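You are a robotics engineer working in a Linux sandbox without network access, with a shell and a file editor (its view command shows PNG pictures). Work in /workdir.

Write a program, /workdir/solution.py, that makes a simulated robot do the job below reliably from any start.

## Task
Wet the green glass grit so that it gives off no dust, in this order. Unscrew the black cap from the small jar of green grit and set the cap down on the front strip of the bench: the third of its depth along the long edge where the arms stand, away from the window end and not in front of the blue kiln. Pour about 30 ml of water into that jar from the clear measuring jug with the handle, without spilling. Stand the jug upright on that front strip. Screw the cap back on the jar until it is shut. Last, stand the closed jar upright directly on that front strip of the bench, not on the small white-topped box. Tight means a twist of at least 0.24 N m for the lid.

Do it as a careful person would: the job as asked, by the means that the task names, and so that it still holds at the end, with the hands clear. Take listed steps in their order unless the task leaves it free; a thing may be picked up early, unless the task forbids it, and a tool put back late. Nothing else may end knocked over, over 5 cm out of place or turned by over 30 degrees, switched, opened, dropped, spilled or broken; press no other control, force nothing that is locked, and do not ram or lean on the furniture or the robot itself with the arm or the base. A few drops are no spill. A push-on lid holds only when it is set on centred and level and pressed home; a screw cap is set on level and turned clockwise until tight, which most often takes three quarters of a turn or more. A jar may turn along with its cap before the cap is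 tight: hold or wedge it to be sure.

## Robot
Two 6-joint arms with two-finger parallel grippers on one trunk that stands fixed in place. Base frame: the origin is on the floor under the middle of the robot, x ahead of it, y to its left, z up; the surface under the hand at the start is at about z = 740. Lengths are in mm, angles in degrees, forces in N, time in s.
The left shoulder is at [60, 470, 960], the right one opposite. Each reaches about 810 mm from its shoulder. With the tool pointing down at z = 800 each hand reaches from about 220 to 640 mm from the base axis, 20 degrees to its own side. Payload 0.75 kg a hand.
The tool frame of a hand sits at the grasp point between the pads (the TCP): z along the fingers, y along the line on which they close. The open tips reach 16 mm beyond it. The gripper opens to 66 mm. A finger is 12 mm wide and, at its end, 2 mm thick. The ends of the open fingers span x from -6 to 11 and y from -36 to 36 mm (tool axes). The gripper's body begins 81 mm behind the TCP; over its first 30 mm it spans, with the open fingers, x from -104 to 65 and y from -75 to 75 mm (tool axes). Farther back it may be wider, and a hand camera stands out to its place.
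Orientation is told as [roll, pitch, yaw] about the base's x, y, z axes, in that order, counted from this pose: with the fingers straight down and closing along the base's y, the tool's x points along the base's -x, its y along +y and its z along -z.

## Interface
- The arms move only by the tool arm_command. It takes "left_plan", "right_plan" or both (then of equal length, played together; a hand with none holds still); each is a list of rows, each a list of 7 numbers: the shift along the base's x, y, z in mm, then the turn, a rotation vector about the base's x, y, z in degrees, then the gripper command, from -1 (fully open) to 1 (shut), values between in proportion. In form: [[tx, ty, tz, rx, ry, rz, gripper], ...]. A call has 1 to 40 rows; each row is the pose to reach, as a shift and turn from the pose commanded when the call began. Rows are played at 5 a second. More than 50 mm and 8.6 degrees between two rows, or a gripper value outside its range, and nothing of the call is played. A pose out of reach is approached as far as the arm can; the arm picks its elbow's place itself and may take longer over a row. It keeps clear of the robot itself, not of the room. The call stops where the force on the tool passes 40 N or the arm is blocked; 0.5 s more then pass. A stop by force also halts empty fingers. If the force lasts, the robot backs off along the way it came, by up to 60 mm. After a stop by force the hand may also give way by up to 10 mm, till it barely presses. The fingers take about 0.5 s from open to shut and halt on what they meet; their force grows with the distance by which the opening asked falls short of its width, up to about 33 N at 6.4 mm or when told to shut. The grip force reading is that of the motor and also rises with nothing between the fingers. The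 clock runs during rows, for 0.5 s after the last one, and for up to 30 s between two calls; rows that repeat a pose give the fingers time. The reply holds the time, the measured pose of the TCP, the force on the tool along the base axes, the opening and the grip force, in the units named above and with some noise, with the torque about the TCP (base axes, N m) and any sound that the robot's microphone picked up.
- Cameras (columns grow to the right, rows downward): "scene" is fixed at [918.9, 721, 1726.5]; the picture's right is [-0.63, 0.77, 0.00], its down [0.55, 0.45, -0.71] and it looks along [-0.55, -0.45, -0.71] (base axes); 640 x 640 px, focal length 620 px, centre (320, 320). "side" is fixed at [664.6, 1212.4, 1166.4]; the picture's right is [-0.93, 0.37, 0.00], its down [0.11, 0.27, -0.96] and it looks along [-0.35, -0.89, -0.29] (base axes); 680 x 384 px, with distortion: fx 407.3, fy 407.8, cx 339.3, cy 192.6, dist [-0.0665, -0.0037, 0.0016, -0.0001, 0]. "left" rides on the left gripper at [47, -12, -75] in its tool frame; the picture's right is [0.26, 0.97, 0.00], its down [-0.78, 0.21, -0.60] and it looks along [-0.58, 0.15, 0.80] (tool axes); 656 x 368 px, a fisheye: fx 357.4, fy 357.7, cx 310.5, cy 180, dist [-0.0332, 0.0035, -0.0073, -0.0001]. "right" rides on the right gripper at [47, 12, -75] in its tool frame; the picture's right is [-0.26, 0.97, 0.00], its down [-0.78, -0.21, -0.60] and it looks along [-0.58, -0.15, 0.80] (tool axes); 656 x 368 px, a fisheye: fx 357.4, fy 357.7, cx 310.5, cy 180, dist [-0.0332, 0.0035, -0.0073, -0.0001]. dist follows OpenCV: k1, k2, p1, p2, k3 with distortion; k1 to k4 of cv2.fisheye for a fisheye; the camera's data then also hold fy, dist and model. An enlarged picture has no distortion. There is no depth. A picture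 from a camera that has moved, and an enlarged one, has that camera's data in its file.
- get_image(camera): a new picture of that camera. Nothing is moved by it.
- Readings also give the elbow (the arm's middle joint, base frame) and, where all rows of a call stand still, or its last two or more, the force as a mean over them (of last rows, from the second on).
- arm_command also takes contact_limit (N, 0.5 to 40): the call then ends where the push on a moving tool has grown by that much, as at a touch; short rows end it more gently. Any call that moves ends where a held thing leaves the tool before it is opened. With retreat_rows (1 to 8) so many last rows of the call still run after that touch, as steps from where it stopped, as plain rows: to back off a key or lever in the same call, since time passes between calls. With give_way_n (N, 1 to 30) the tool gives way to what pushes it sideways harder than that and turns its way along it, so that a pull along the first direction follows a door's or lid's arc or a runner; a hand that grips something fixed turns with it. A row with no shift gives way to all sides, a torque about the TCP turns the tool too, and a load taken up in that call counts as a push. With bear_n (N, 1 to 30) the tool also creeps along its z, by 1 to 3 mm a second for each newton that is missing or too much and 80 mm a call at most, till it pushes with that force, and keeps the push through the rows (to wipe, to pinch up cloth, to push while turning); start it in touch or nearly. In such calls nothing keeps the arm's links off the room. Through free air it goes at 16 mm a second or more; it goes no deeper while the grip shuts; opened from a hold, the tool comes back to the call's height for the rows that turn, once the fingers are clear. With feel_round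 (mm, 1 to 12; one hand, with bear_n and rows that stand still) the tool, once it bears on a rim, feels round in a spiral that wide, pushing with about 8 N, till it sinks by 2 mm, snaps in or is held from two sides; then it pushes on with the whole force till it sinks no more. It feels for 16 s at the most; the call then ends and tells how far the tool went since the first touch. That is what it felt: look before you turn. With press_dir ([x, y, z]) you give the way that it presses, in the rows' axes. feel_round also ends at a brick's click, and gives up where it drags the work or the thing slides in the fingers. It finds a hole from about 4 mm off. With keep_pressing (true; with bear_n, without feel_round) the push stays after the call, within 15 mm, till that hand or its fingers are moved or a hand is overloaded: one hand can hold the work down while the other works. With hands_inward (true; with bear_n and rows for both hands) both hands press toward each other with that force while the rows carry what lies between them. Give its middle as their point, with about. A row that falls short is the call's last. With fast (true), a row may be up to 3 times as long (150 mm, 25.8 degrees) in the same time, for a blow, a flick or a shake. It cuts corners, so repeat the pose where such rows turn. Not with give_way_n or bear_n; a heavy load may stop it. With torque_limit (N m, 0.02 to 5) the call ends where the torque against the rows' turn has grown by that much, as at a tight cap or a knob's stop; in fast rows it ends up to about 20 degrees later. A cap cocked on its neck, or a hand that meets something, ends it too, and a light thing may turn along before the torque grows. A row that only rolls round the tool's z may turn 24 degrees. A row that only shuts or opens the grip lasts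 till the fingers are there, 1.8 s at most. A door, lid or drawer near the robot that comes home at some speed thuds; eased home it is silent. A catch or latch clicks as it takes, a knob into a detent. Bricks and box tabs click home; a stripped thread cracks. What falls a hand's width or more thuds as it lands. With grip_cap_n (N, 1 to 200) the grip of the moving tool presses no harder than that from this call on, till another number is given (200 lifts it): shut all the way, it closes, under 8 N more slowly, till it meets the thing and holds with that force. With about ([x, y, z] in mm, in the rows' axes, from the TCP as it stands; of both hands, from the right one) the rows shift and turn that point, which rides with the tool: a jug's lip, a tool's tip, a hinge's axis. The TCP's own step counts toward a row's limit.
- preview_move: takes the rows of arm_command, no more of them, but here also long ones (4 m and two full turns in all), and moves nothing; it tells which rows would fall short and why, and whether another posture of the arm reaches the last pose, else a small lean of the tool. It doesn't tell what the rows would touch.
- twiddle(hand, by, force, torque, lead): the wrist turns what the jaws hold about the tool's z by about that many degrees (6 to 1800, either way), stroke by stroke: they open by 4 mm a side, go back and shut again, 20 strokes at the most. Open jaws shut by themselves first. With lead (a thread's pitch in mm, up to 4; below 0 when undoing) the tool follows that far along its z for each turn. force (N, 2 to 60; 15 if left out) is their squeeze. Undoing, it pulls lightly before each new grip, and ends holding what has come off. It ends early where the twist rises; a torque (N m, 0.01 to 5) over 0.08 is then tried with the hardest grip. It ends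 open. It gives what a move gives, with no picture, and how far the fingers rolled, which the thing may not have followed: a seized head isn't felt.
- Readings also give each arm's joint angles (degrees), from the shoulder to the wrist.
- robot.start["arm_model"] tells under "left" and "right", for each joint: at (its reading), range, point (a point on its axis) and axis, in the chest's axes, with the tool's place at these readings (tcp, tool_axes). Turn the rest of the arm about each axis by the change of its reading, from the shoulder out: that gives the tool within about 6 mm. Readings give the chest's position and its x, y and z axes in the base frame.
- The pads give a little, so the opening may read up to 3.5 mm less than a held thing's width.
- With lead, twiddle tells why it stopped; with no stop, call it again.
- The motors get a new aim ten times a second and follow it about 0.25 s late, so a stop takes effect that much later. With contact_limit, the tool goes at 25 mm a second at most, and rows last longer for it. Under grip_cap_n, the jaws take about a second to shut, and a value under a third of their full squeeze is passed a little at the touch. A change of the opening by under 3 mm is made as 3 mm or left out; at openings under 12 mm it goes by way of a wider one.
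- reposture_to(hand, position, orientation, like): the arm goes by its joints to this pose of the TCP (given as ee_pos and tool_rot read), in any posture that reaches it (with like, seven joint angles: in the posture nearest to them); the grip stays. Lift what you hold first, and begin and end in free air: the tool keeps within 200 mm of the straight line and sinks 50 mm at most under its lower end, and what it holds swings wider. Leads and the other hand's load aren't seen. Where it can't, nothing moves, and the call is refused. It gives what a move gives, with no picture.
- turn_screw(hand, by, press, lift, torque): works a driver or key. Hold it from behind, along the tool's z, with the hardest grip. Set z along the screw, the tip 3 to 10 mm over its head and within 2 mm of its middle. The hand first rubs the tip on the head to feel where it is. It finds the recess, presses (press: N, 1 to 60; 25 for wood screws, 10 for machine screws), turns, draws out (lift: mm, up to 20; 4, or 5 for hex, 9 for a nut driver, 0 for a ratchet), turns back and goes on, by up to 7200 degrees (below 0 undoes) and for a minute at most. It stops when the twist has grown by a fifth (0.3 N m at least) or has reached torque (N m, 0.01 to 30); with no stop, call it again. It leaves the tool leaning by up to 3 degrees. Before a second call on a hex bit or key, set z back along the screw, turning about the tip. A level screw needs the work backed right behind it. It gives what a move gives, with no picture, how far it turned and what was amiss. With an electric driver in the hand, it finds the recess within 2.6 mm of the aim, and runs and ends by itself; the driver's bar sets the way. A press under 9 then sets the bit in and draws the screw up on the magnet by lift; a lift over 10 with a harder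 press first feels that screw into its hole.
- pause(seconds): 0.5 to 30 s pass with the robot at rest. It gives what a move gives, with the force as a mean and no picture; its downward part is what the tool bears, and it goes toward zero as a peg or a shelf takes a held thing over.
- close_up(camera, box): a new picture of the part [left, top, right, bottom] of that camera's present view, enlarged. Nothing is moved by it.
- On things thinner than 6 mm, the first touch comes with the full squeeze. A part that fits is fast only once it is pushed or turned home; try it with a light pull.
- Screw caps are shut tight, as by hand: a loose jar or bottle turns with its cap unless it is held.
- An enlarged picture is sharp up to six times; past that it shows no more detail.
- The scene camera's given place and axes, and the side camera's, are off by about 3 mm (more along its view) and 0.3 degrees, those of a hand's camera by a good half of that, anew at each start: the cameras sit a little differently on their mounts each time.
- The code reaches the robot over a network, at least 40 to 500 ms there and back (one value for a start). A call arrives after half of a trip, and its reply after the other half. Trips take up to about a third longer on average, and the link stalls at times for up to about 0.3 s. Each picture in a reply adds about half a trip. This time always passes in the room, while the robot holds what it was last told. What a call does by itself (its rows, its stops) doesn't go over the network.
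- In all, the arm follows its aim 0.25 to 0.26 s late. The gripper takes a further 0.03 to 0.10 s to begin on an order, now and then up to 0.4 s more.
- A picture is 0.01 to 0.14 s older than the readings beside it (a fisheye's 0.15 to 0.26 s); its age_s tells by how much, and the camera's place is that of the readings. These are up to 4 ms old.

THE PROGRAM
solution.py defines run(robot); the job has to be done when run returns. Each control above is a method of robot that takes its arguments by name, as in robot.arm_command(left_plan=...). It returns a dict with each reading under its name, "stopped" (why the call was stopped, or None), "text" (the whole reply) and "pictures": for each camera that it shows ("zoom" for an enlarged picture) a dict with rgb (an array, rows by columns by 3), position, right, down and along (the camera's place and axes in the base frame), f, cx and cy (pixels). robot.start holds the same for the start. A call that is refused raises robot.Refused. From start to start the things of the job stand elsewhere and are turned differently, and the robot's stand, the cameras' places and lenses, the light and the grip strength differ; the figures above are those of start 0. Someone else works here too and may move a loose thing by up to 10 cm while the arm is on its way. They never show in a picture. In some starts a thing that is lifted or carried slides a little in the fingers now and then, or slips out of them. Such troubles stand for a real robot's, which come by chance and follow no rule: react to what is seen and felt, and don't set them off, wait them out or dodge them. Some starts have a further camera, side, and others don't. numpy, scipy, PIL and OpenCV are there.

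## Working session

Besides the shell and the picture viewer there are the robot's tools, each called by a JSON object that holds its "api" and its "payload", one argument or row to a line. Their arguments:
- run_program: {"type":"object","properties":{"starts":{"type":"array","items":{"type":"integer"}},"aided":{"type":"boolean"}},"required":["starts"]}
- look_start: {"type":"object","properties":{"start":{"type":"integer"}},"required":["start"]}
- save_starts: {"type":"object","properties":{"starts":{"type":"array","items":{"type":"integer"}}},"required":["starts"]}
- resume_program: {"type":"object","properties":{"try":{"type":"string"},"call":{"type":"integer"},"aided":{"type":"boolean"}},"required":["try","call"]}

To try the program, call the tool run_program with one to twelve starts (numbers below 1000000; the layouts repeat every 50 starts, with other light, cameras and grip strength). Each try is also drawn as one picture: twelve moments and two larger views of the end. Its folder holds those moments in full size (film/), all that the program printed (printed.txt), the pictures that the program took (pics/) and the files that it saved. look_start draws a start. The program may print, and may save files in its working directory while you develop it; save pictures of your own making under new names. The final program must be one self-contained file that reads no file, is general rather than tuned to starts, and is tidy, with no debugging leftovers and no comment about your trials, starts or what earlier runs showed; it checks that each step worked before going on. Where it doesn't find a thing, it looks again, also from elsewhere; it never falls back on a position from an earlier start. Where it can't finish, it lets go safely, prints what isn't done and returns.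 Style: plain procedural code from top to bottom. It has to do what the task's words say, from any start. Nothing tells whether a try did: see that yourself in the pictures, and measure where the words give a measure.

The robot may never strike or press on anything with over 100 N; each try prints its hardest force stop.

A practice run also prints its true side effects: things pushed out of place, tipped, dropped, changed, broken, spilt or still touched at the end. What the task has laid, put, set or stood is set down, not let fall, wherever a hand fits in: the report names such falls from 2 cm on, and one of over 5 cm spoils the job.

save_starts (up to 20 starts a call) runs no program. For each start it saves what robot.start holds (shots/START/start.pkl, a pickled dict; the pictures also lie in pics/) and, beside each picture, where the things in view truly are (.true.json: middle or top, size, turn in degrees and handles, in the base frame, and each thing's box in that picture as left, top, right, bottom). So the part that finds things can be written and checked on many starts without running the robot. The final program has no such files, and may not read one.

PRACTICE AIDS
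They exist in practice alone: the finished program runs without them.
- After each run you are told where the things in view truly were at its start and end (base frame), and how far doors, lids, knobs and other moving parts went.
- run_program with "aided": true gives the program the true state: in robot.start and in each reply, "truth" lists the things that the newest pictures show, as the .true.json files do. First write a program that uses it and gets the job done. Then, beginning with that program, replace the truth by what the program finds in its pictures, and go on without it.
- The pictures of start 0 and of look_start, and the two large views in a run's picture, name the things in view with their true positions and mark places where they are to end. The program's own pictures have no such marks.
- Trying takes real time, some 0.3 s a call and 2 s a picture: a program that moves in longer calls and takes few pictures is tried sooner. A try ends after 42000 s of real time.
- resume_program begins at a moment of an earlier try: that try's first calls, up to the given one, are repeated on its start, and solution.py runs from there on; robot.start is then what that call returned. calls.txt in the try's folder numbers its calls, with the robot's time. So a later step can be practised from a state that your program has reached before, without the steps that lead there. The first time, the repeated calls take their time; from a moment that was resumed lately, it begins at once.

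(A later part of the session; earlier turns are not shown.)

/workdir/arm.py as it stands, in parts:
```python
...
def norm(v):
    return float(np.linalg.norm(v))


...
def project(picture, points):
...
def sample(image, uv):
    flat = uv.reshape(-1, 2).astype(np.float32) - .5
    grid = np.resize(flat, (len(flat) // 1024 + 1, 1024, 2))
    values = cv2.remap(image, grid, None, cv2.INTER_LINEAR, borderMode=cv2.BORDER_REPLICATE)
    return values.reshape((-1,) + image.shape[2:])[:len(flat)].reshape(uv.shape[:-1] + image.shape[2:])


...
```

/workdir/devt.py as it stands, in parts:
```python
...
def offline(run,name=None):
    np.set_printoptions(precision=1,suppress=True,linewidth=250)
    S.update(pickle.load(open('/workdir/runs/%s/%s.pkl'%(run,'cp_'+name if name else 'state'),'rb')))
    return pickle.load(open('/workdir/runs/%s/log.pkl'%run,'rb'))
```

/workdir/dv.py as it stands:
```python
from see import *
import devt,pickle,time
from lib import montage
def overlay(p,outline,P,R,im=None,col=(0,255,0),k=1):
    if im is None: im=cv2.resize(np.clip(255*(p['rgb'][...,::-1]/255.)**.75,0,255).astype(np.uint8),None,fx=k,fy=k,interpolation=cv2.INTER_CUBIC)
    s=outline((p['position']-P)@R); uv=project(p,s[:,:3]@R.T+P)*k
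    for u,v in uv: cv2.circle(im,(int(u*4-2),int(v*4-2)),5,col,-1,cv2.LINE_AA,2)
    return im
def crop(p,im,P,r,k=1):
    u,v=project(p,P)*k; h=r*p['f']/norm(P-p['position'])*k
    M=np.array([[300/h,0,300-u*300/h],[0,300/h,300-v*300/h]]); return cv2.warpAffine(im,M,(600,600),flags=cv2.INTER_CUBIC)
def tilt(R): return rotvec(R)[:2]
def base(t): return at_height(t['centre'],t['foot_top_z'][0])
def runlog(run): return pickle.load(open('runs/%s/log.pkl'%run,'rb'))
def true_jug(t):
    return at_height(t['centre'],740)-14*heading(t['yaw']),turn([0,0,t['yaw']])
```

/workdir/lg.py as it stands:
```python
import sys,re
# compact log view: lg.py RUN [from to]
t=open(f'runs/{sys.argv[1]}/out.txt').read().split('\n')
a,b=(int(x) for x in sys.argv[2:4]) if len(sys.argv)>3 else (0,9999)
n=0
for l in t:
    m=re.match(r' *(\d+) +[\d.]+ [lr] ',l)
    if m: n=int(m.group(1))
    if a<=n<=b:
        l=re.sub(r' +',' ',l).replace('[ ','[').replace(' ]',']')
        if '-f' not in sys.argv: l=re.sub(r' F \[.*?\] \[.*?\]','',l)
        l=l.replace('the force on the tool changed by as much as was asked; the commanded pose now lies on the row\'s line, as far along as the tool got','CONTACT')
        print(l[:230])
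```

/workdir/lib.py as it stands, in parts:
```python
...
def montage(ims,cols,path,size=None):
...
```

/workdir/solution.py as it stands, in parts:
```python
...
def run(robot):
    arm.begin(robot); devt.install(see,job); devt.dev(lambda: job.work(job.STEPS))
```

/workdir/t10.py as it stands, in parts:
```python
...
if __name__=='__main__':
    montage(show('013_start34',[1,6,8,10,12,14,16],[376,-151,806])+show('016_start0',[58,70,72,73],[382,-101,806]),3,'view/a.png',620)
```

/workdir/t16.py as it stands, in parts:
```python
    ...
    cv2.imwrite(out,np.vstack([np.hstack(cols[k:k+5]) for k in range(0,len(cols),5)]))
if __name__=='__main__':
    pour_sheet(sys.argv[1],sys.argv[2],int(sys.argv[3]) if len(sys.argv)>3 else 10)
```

View /workdir/view/a.png

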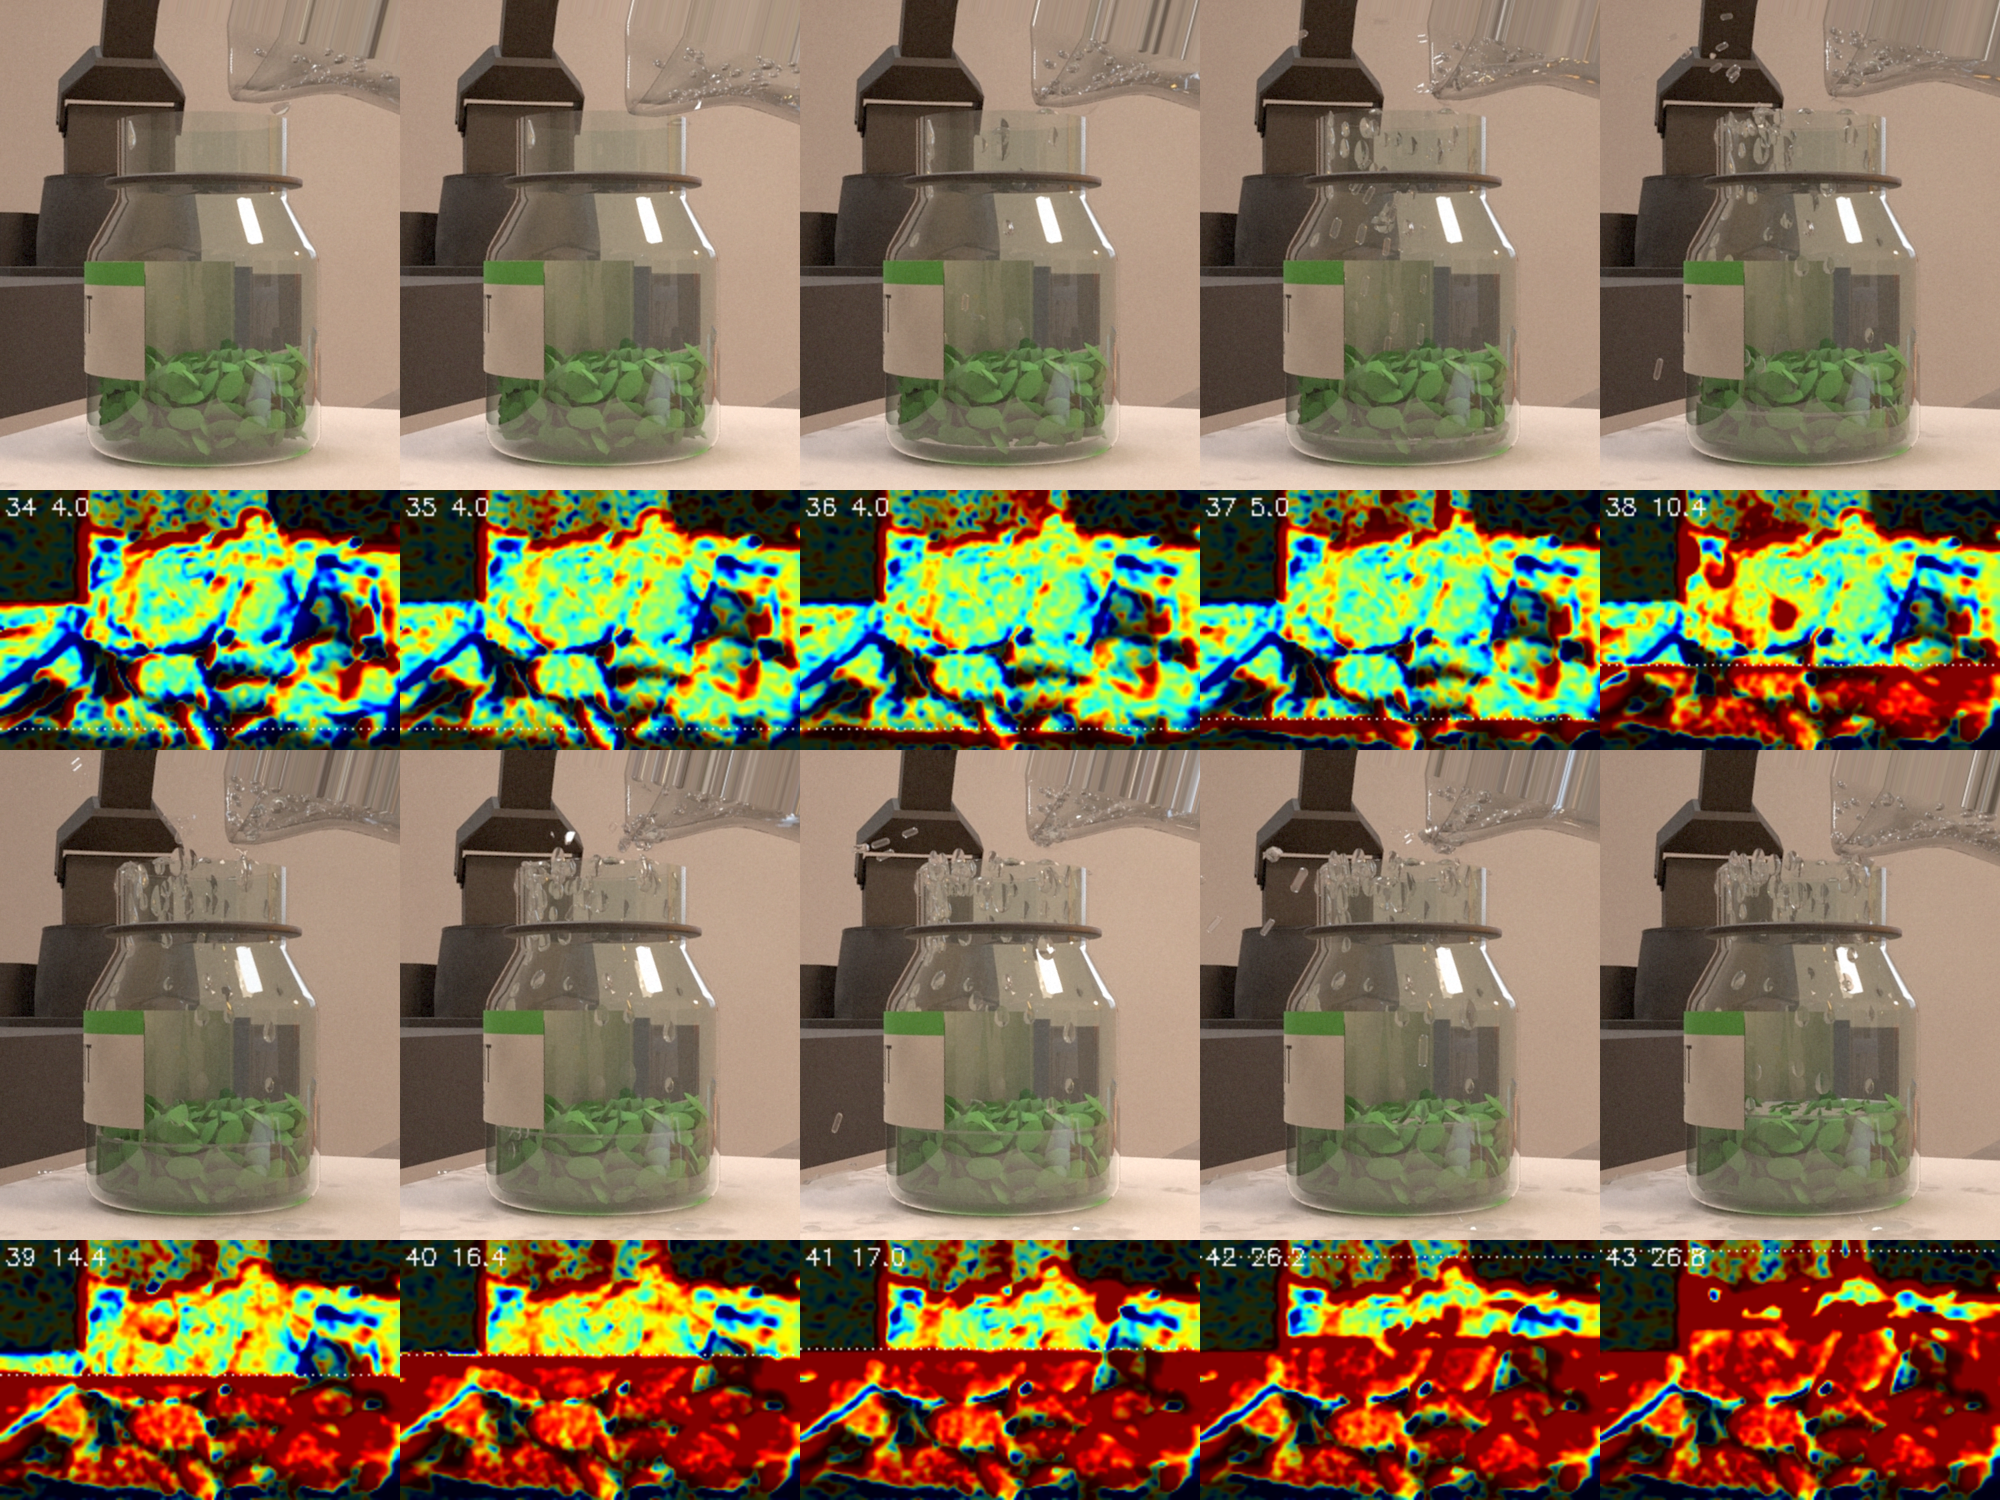

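View /workdir/view/b.png

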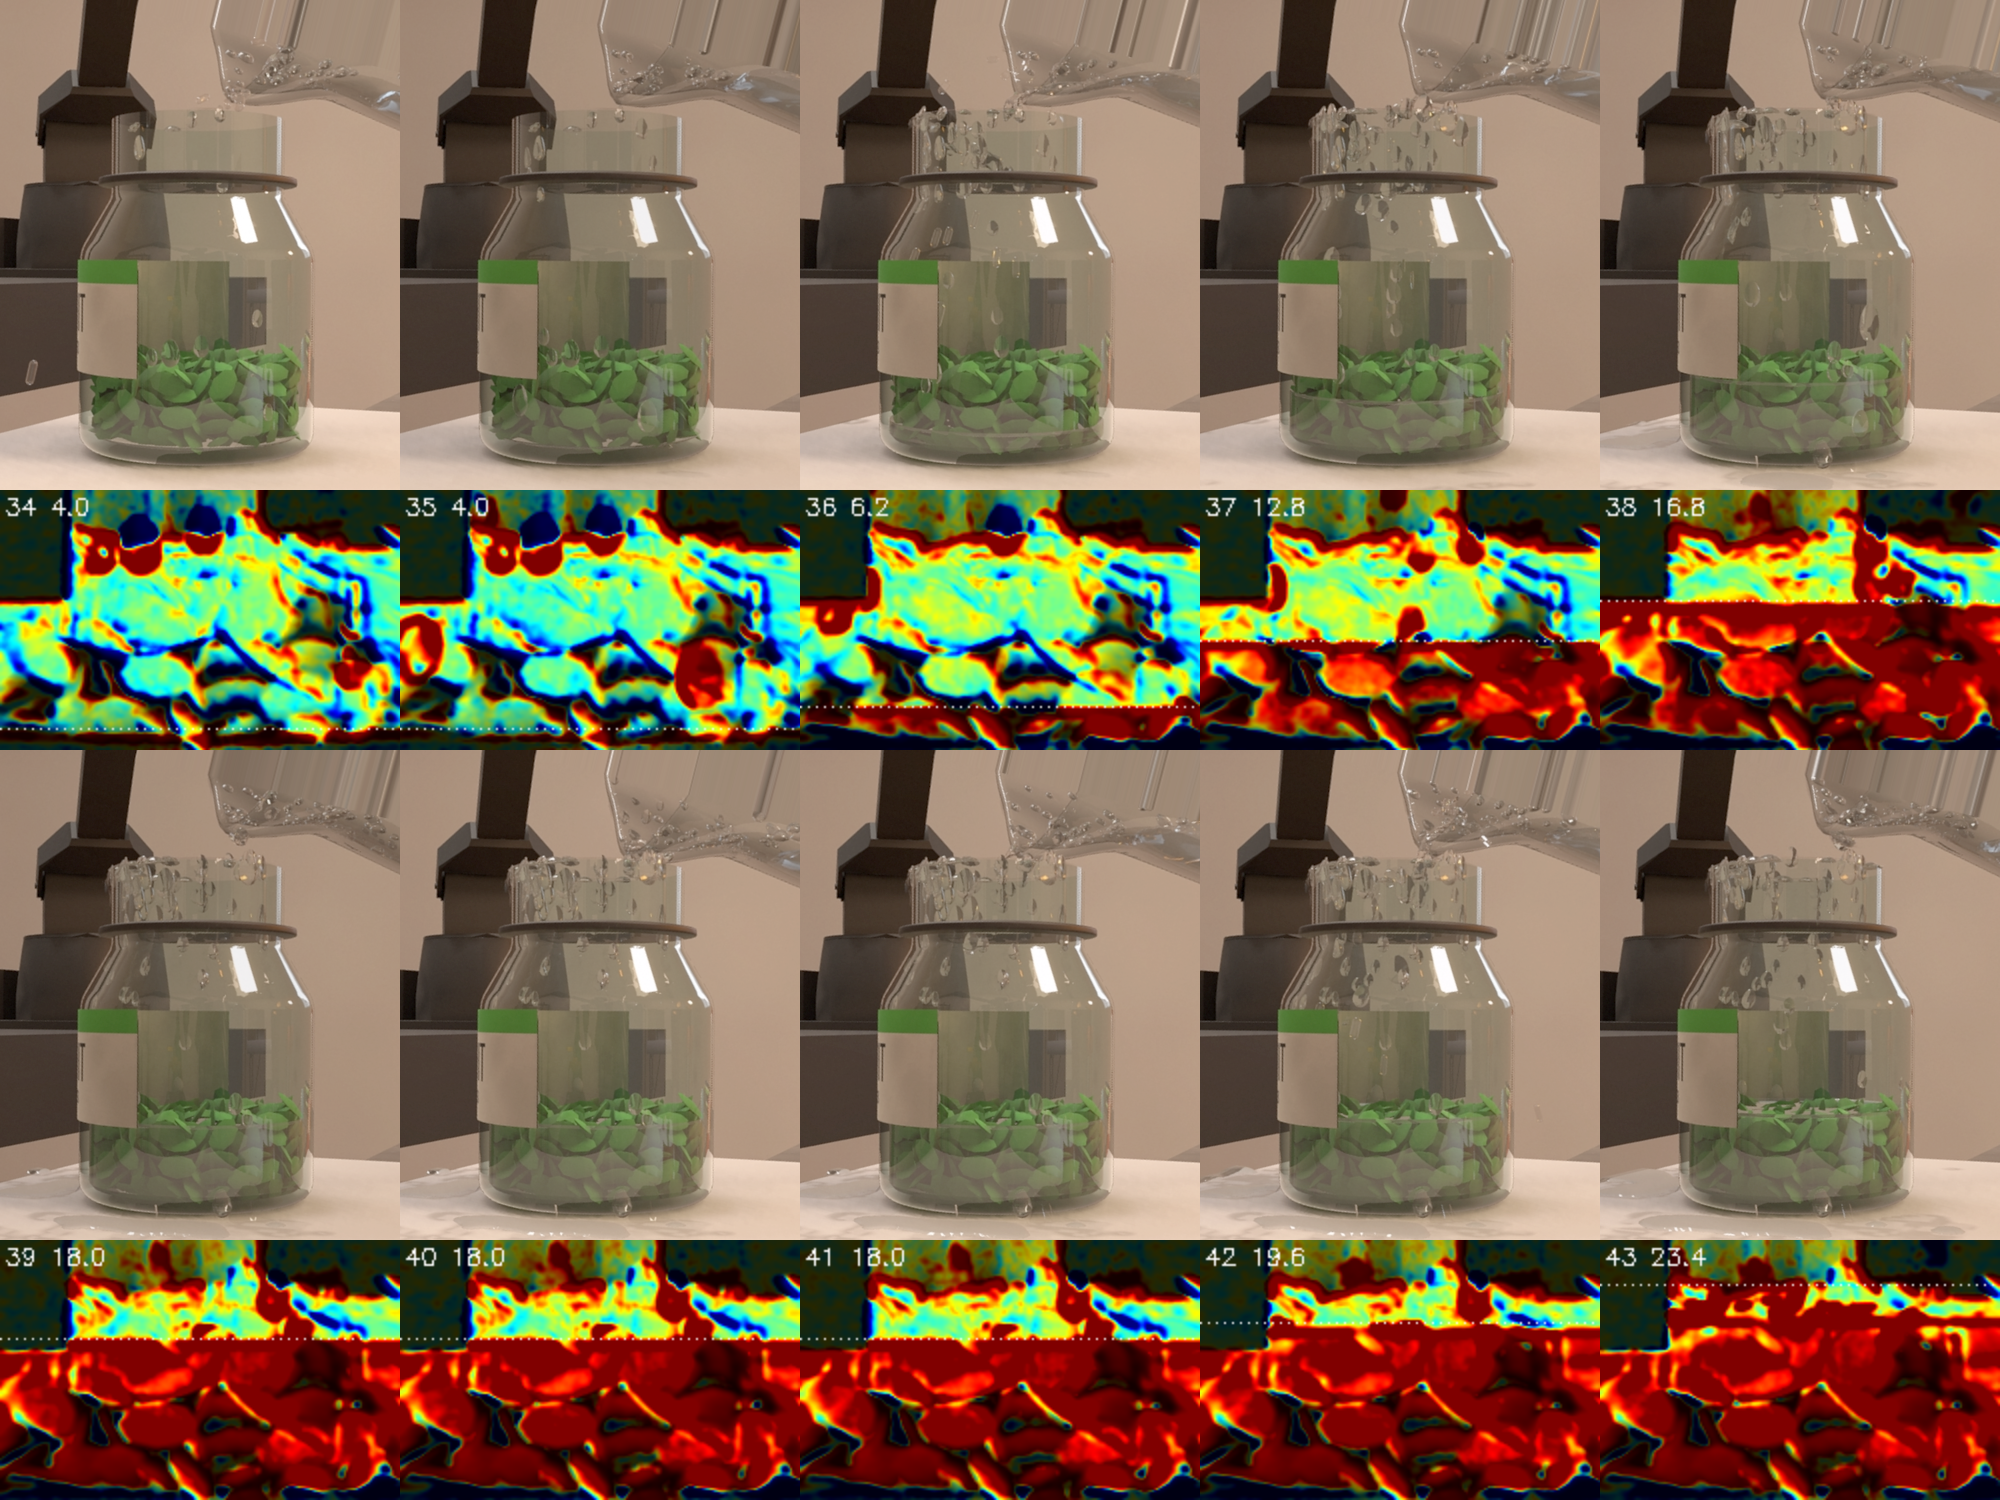

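```bash
cd /workdir && cat > t17.py <<'E'
from dv import *
import sys
def lipview(q,foot,w=640):
    right=np.cross(foot-q['position'],UP); right/=norm(right)
    g=foot+np.linspace(-45,45,w)[None,:,None]*right+np.linspace(97,52,w//2)[:,None,None]*UP
    return np.clip(255*(sample(q['rgb'],project(q,g))[...,::-1]/255.)**.7,0,255).astype(np.uint8)
if __name__=='__main__':
    ims=[]
    for run,idx in(('026_start2',(32,33,34,35,36,37,38,39,40)),('026_start4',(32,33,34,35,36,37,38,41,42))):
        L=runlog(run); devt.offline(run,'brought')
        for i in idx:
            im=np.ascontiguousarray(lipview(L[i]['picture'],S['jar'])); cv2.putText(im,'%s %d'%(run[-6:],i),(4,20),0,.6,(0,255,255),1); ims.append(im)
    cv2.imwrite('view/a.png',np.vstack([np.hstack(ims[k:k+3]) for k in range(0,18,3)]))
E
python3 t17.py
```

```text
(no output)
```

View /workdir/view/a.png

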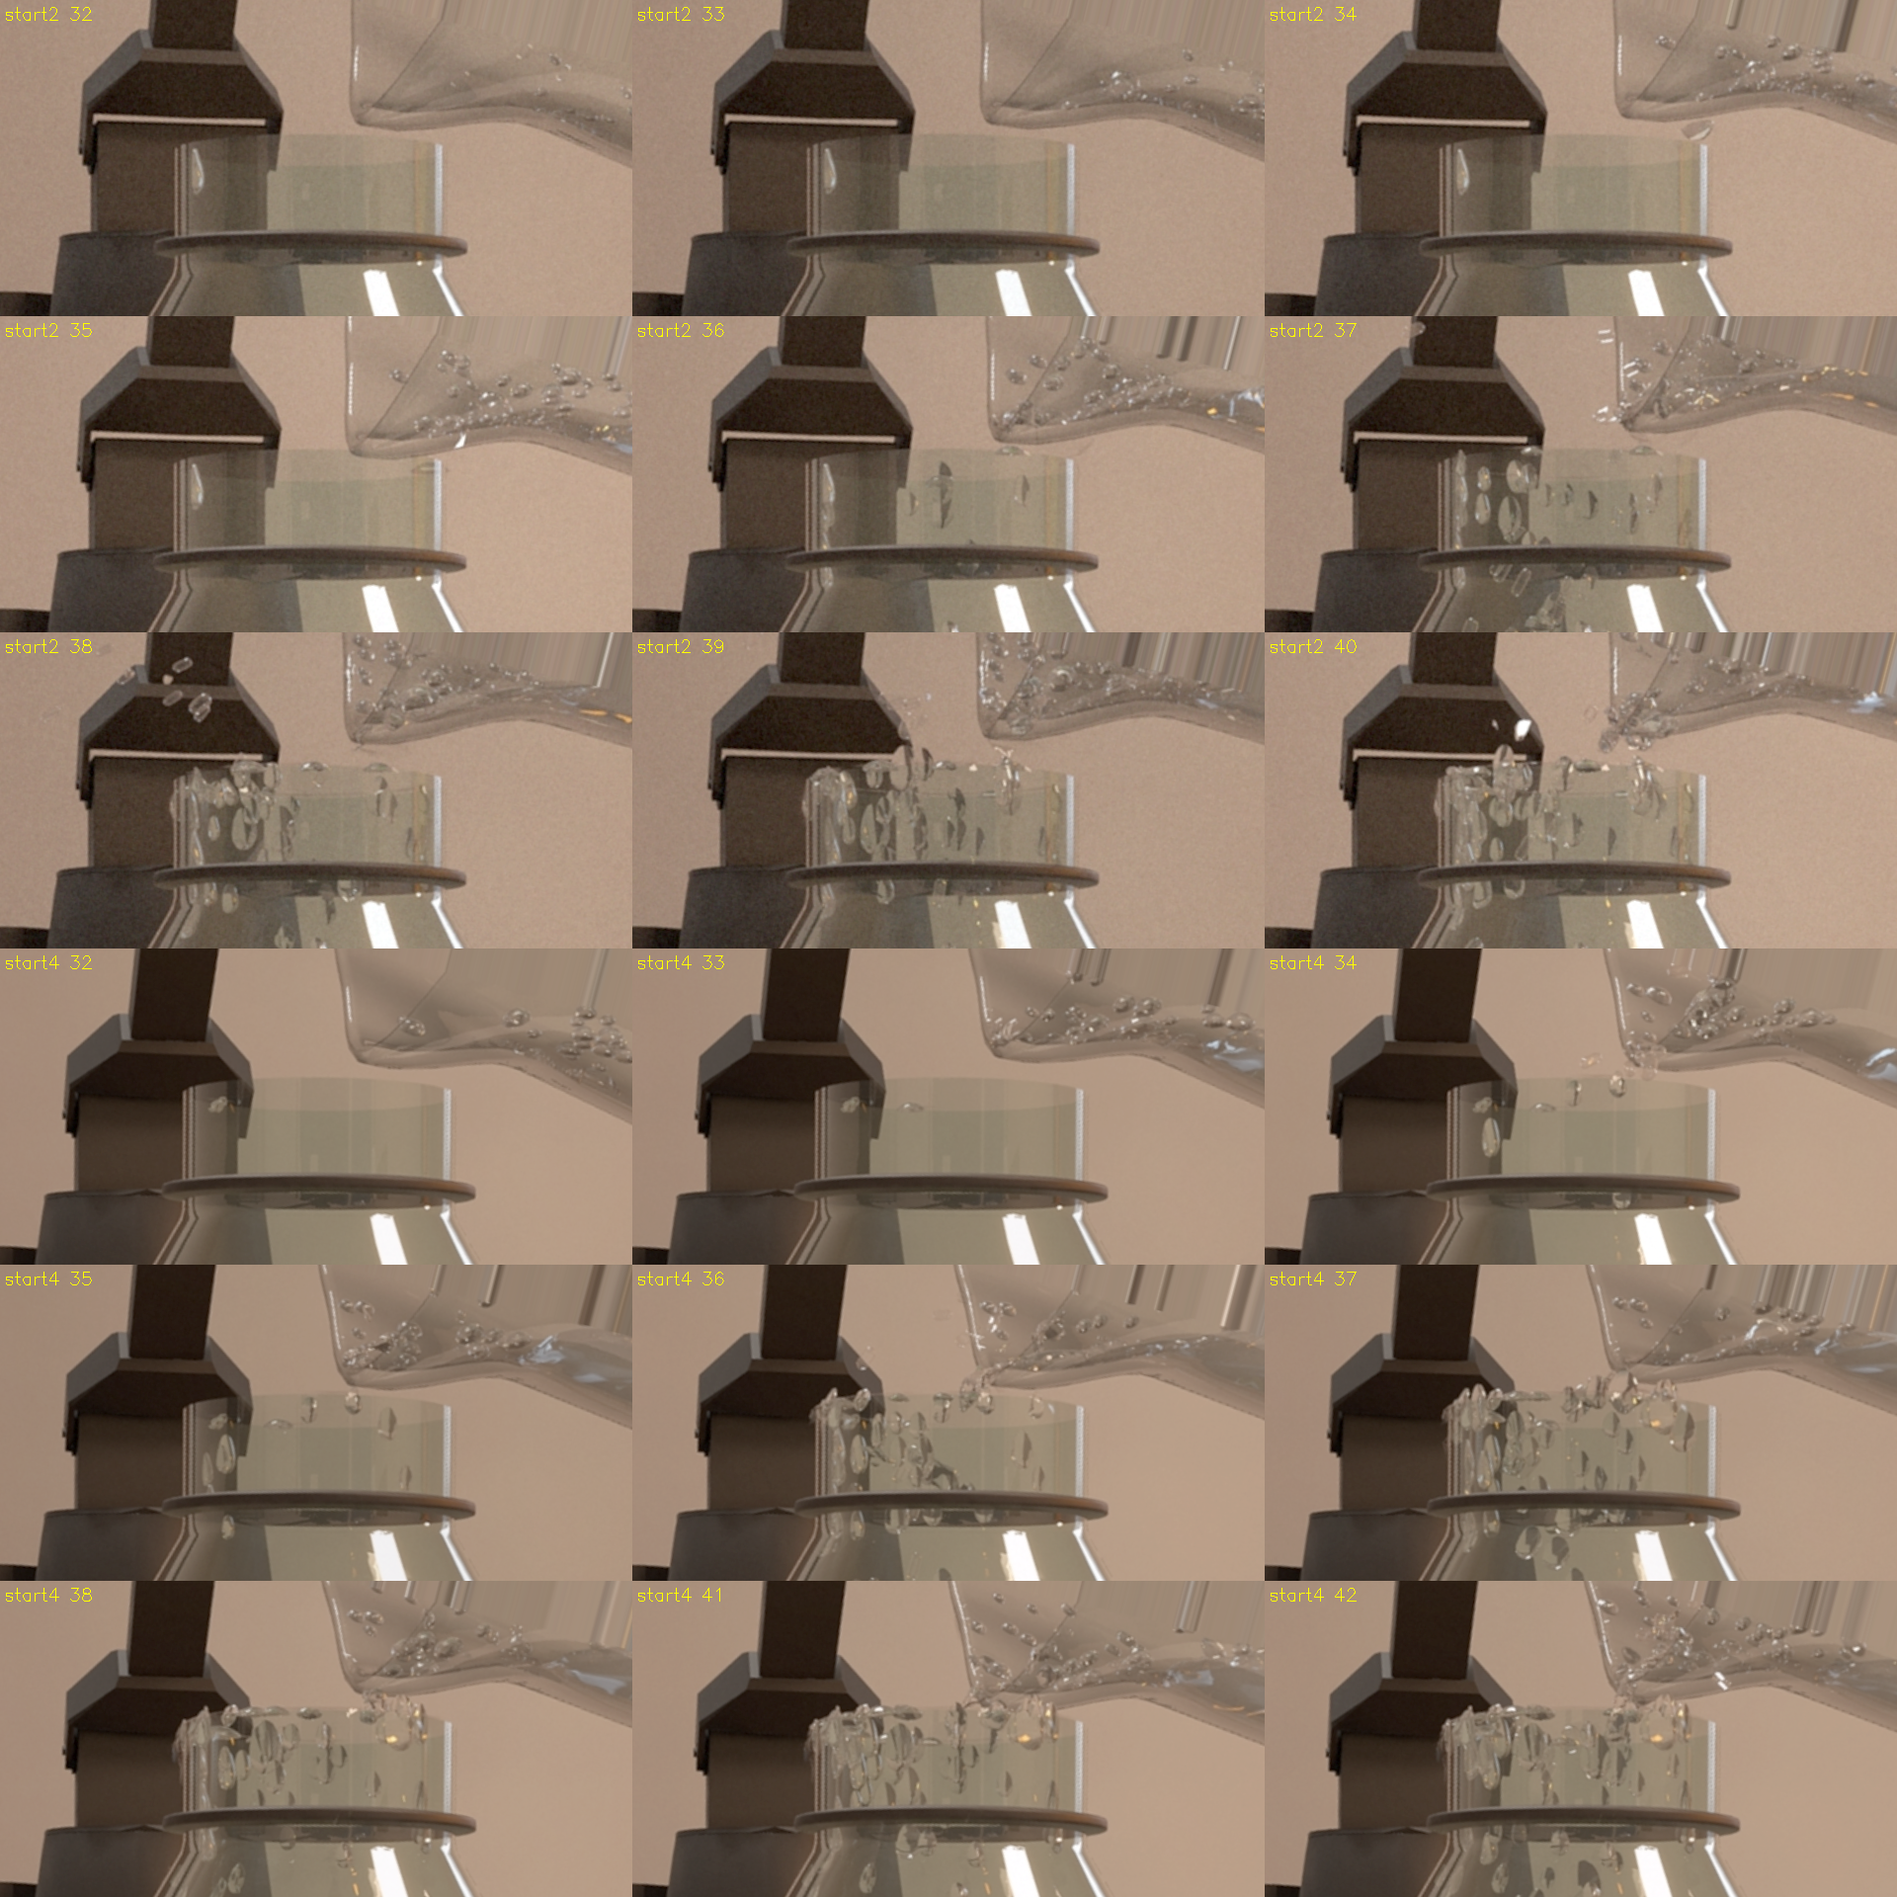

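```bash
cd /workdir && python3 - <<'E'
from dv import *
ims=[]
for run,idx in(('016_start0',(70,72,73,74,75,76)),('013_start34',(8,10,12,14,16,18))):
    L=runlog(run)
    for i in idx:
        p=L[i]['picture']; im=np.clip(255*(p['rgb'][::-1,::-1,::-1]/255.)**.7,0,255).astype(np.uint8).copy(); cv2.putText(im,f'{run} {i} c{L[i]["call"]}',(4,20),0,.7,(0,255,255),2); ims.append(im)
montage(ims,4,'view/a.png',480)
E
python3 lg.py 016_start0 112 145 | cut -c1-150 | grep -v "true jug"; ls runs/016_start0/
```

```text
115 145.0 l bring_jug<body [478.9 -8.5 1011.9] q [53.1 29.1 95.5 26.4 -32.8 -79.7] o 5.6
CHECKPOINT brought 118
120 146.6 l move<pour [476.6 -10.7 1012.2] q [53.3 29.2 95.4 26.2 -33.1 -81.] o 5.6
122 147.7 l move<pour [476.7 -10.5 1010.3] q [53.3 29.2 95.4 26.6 -32.8 -81.5] o 5.6
124 148.7 l move<pour [473.4 -13. 1011.5] q [53.9 29.1 95.4 27.7 -32.6 -83.1] o 5.6
126 149.8 l move<pour [474.7 -12.1 1016.6] q [53.8 28.9 95.2 27.7 -33.1 -83.4] o 5.6
128 151.0 l move<pour [474.2 -13.4 1017.3] q [53.8 28.8 95.1 27.1 -32.8 -83.7] o 5.6
130 152.1 l move<pour [474.4 -13.2 1018.7] q [53.9 28.8 94.9 28.2 -32.8 -84.8] o 5.6
132 153.2 l move<pour [473.8 -13.9 1021.2] q [54.1 28.8 94.8 28.1 -33.4 -85.4] o 5.6
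134 154.3 l move<pour [472.6 -15.4 1019.9] q [54.3 28.7 94.6 29.1 -32.5 -87.1] o 5.6
136 155.3 l move<pour [472.2 -16.5 1020.9] q [54.3 28.7 94.5 28.9 -32.6 -86.8] o 5.6
138 156.3 l move<pour [470.7 -17.1 1022.4] q [54.6 28.7 94.6 29.2 -33. -88.1] o 5.6
140 157.4 l move<pour [468.8 -18.1 1021.3] q [54.9 28.6 94.6 30.3 -32.8 -89.7] o 5.6
142 158.4 l move<pour [467.9 -19. 1021.7] q [54.9 28.6 94.6 29.7 -32.7 -89.4] o 5.6
144 159.5 l move<pour [468.7 -18.1 1021.6] q [54.9 28.6 94.6 30.5 -32.7 -90.6] o 5.6
calls.txt
cp_brought.pkl
cp_jug.pkl
cp_open.pkl
cp_over.pkl
cp_poured.pkl
cp_ready.pkl
cp_turned.pkl
film
film.png
log.pkl
out.txt
pics
printed.txt
solution.py
state.pkl
```

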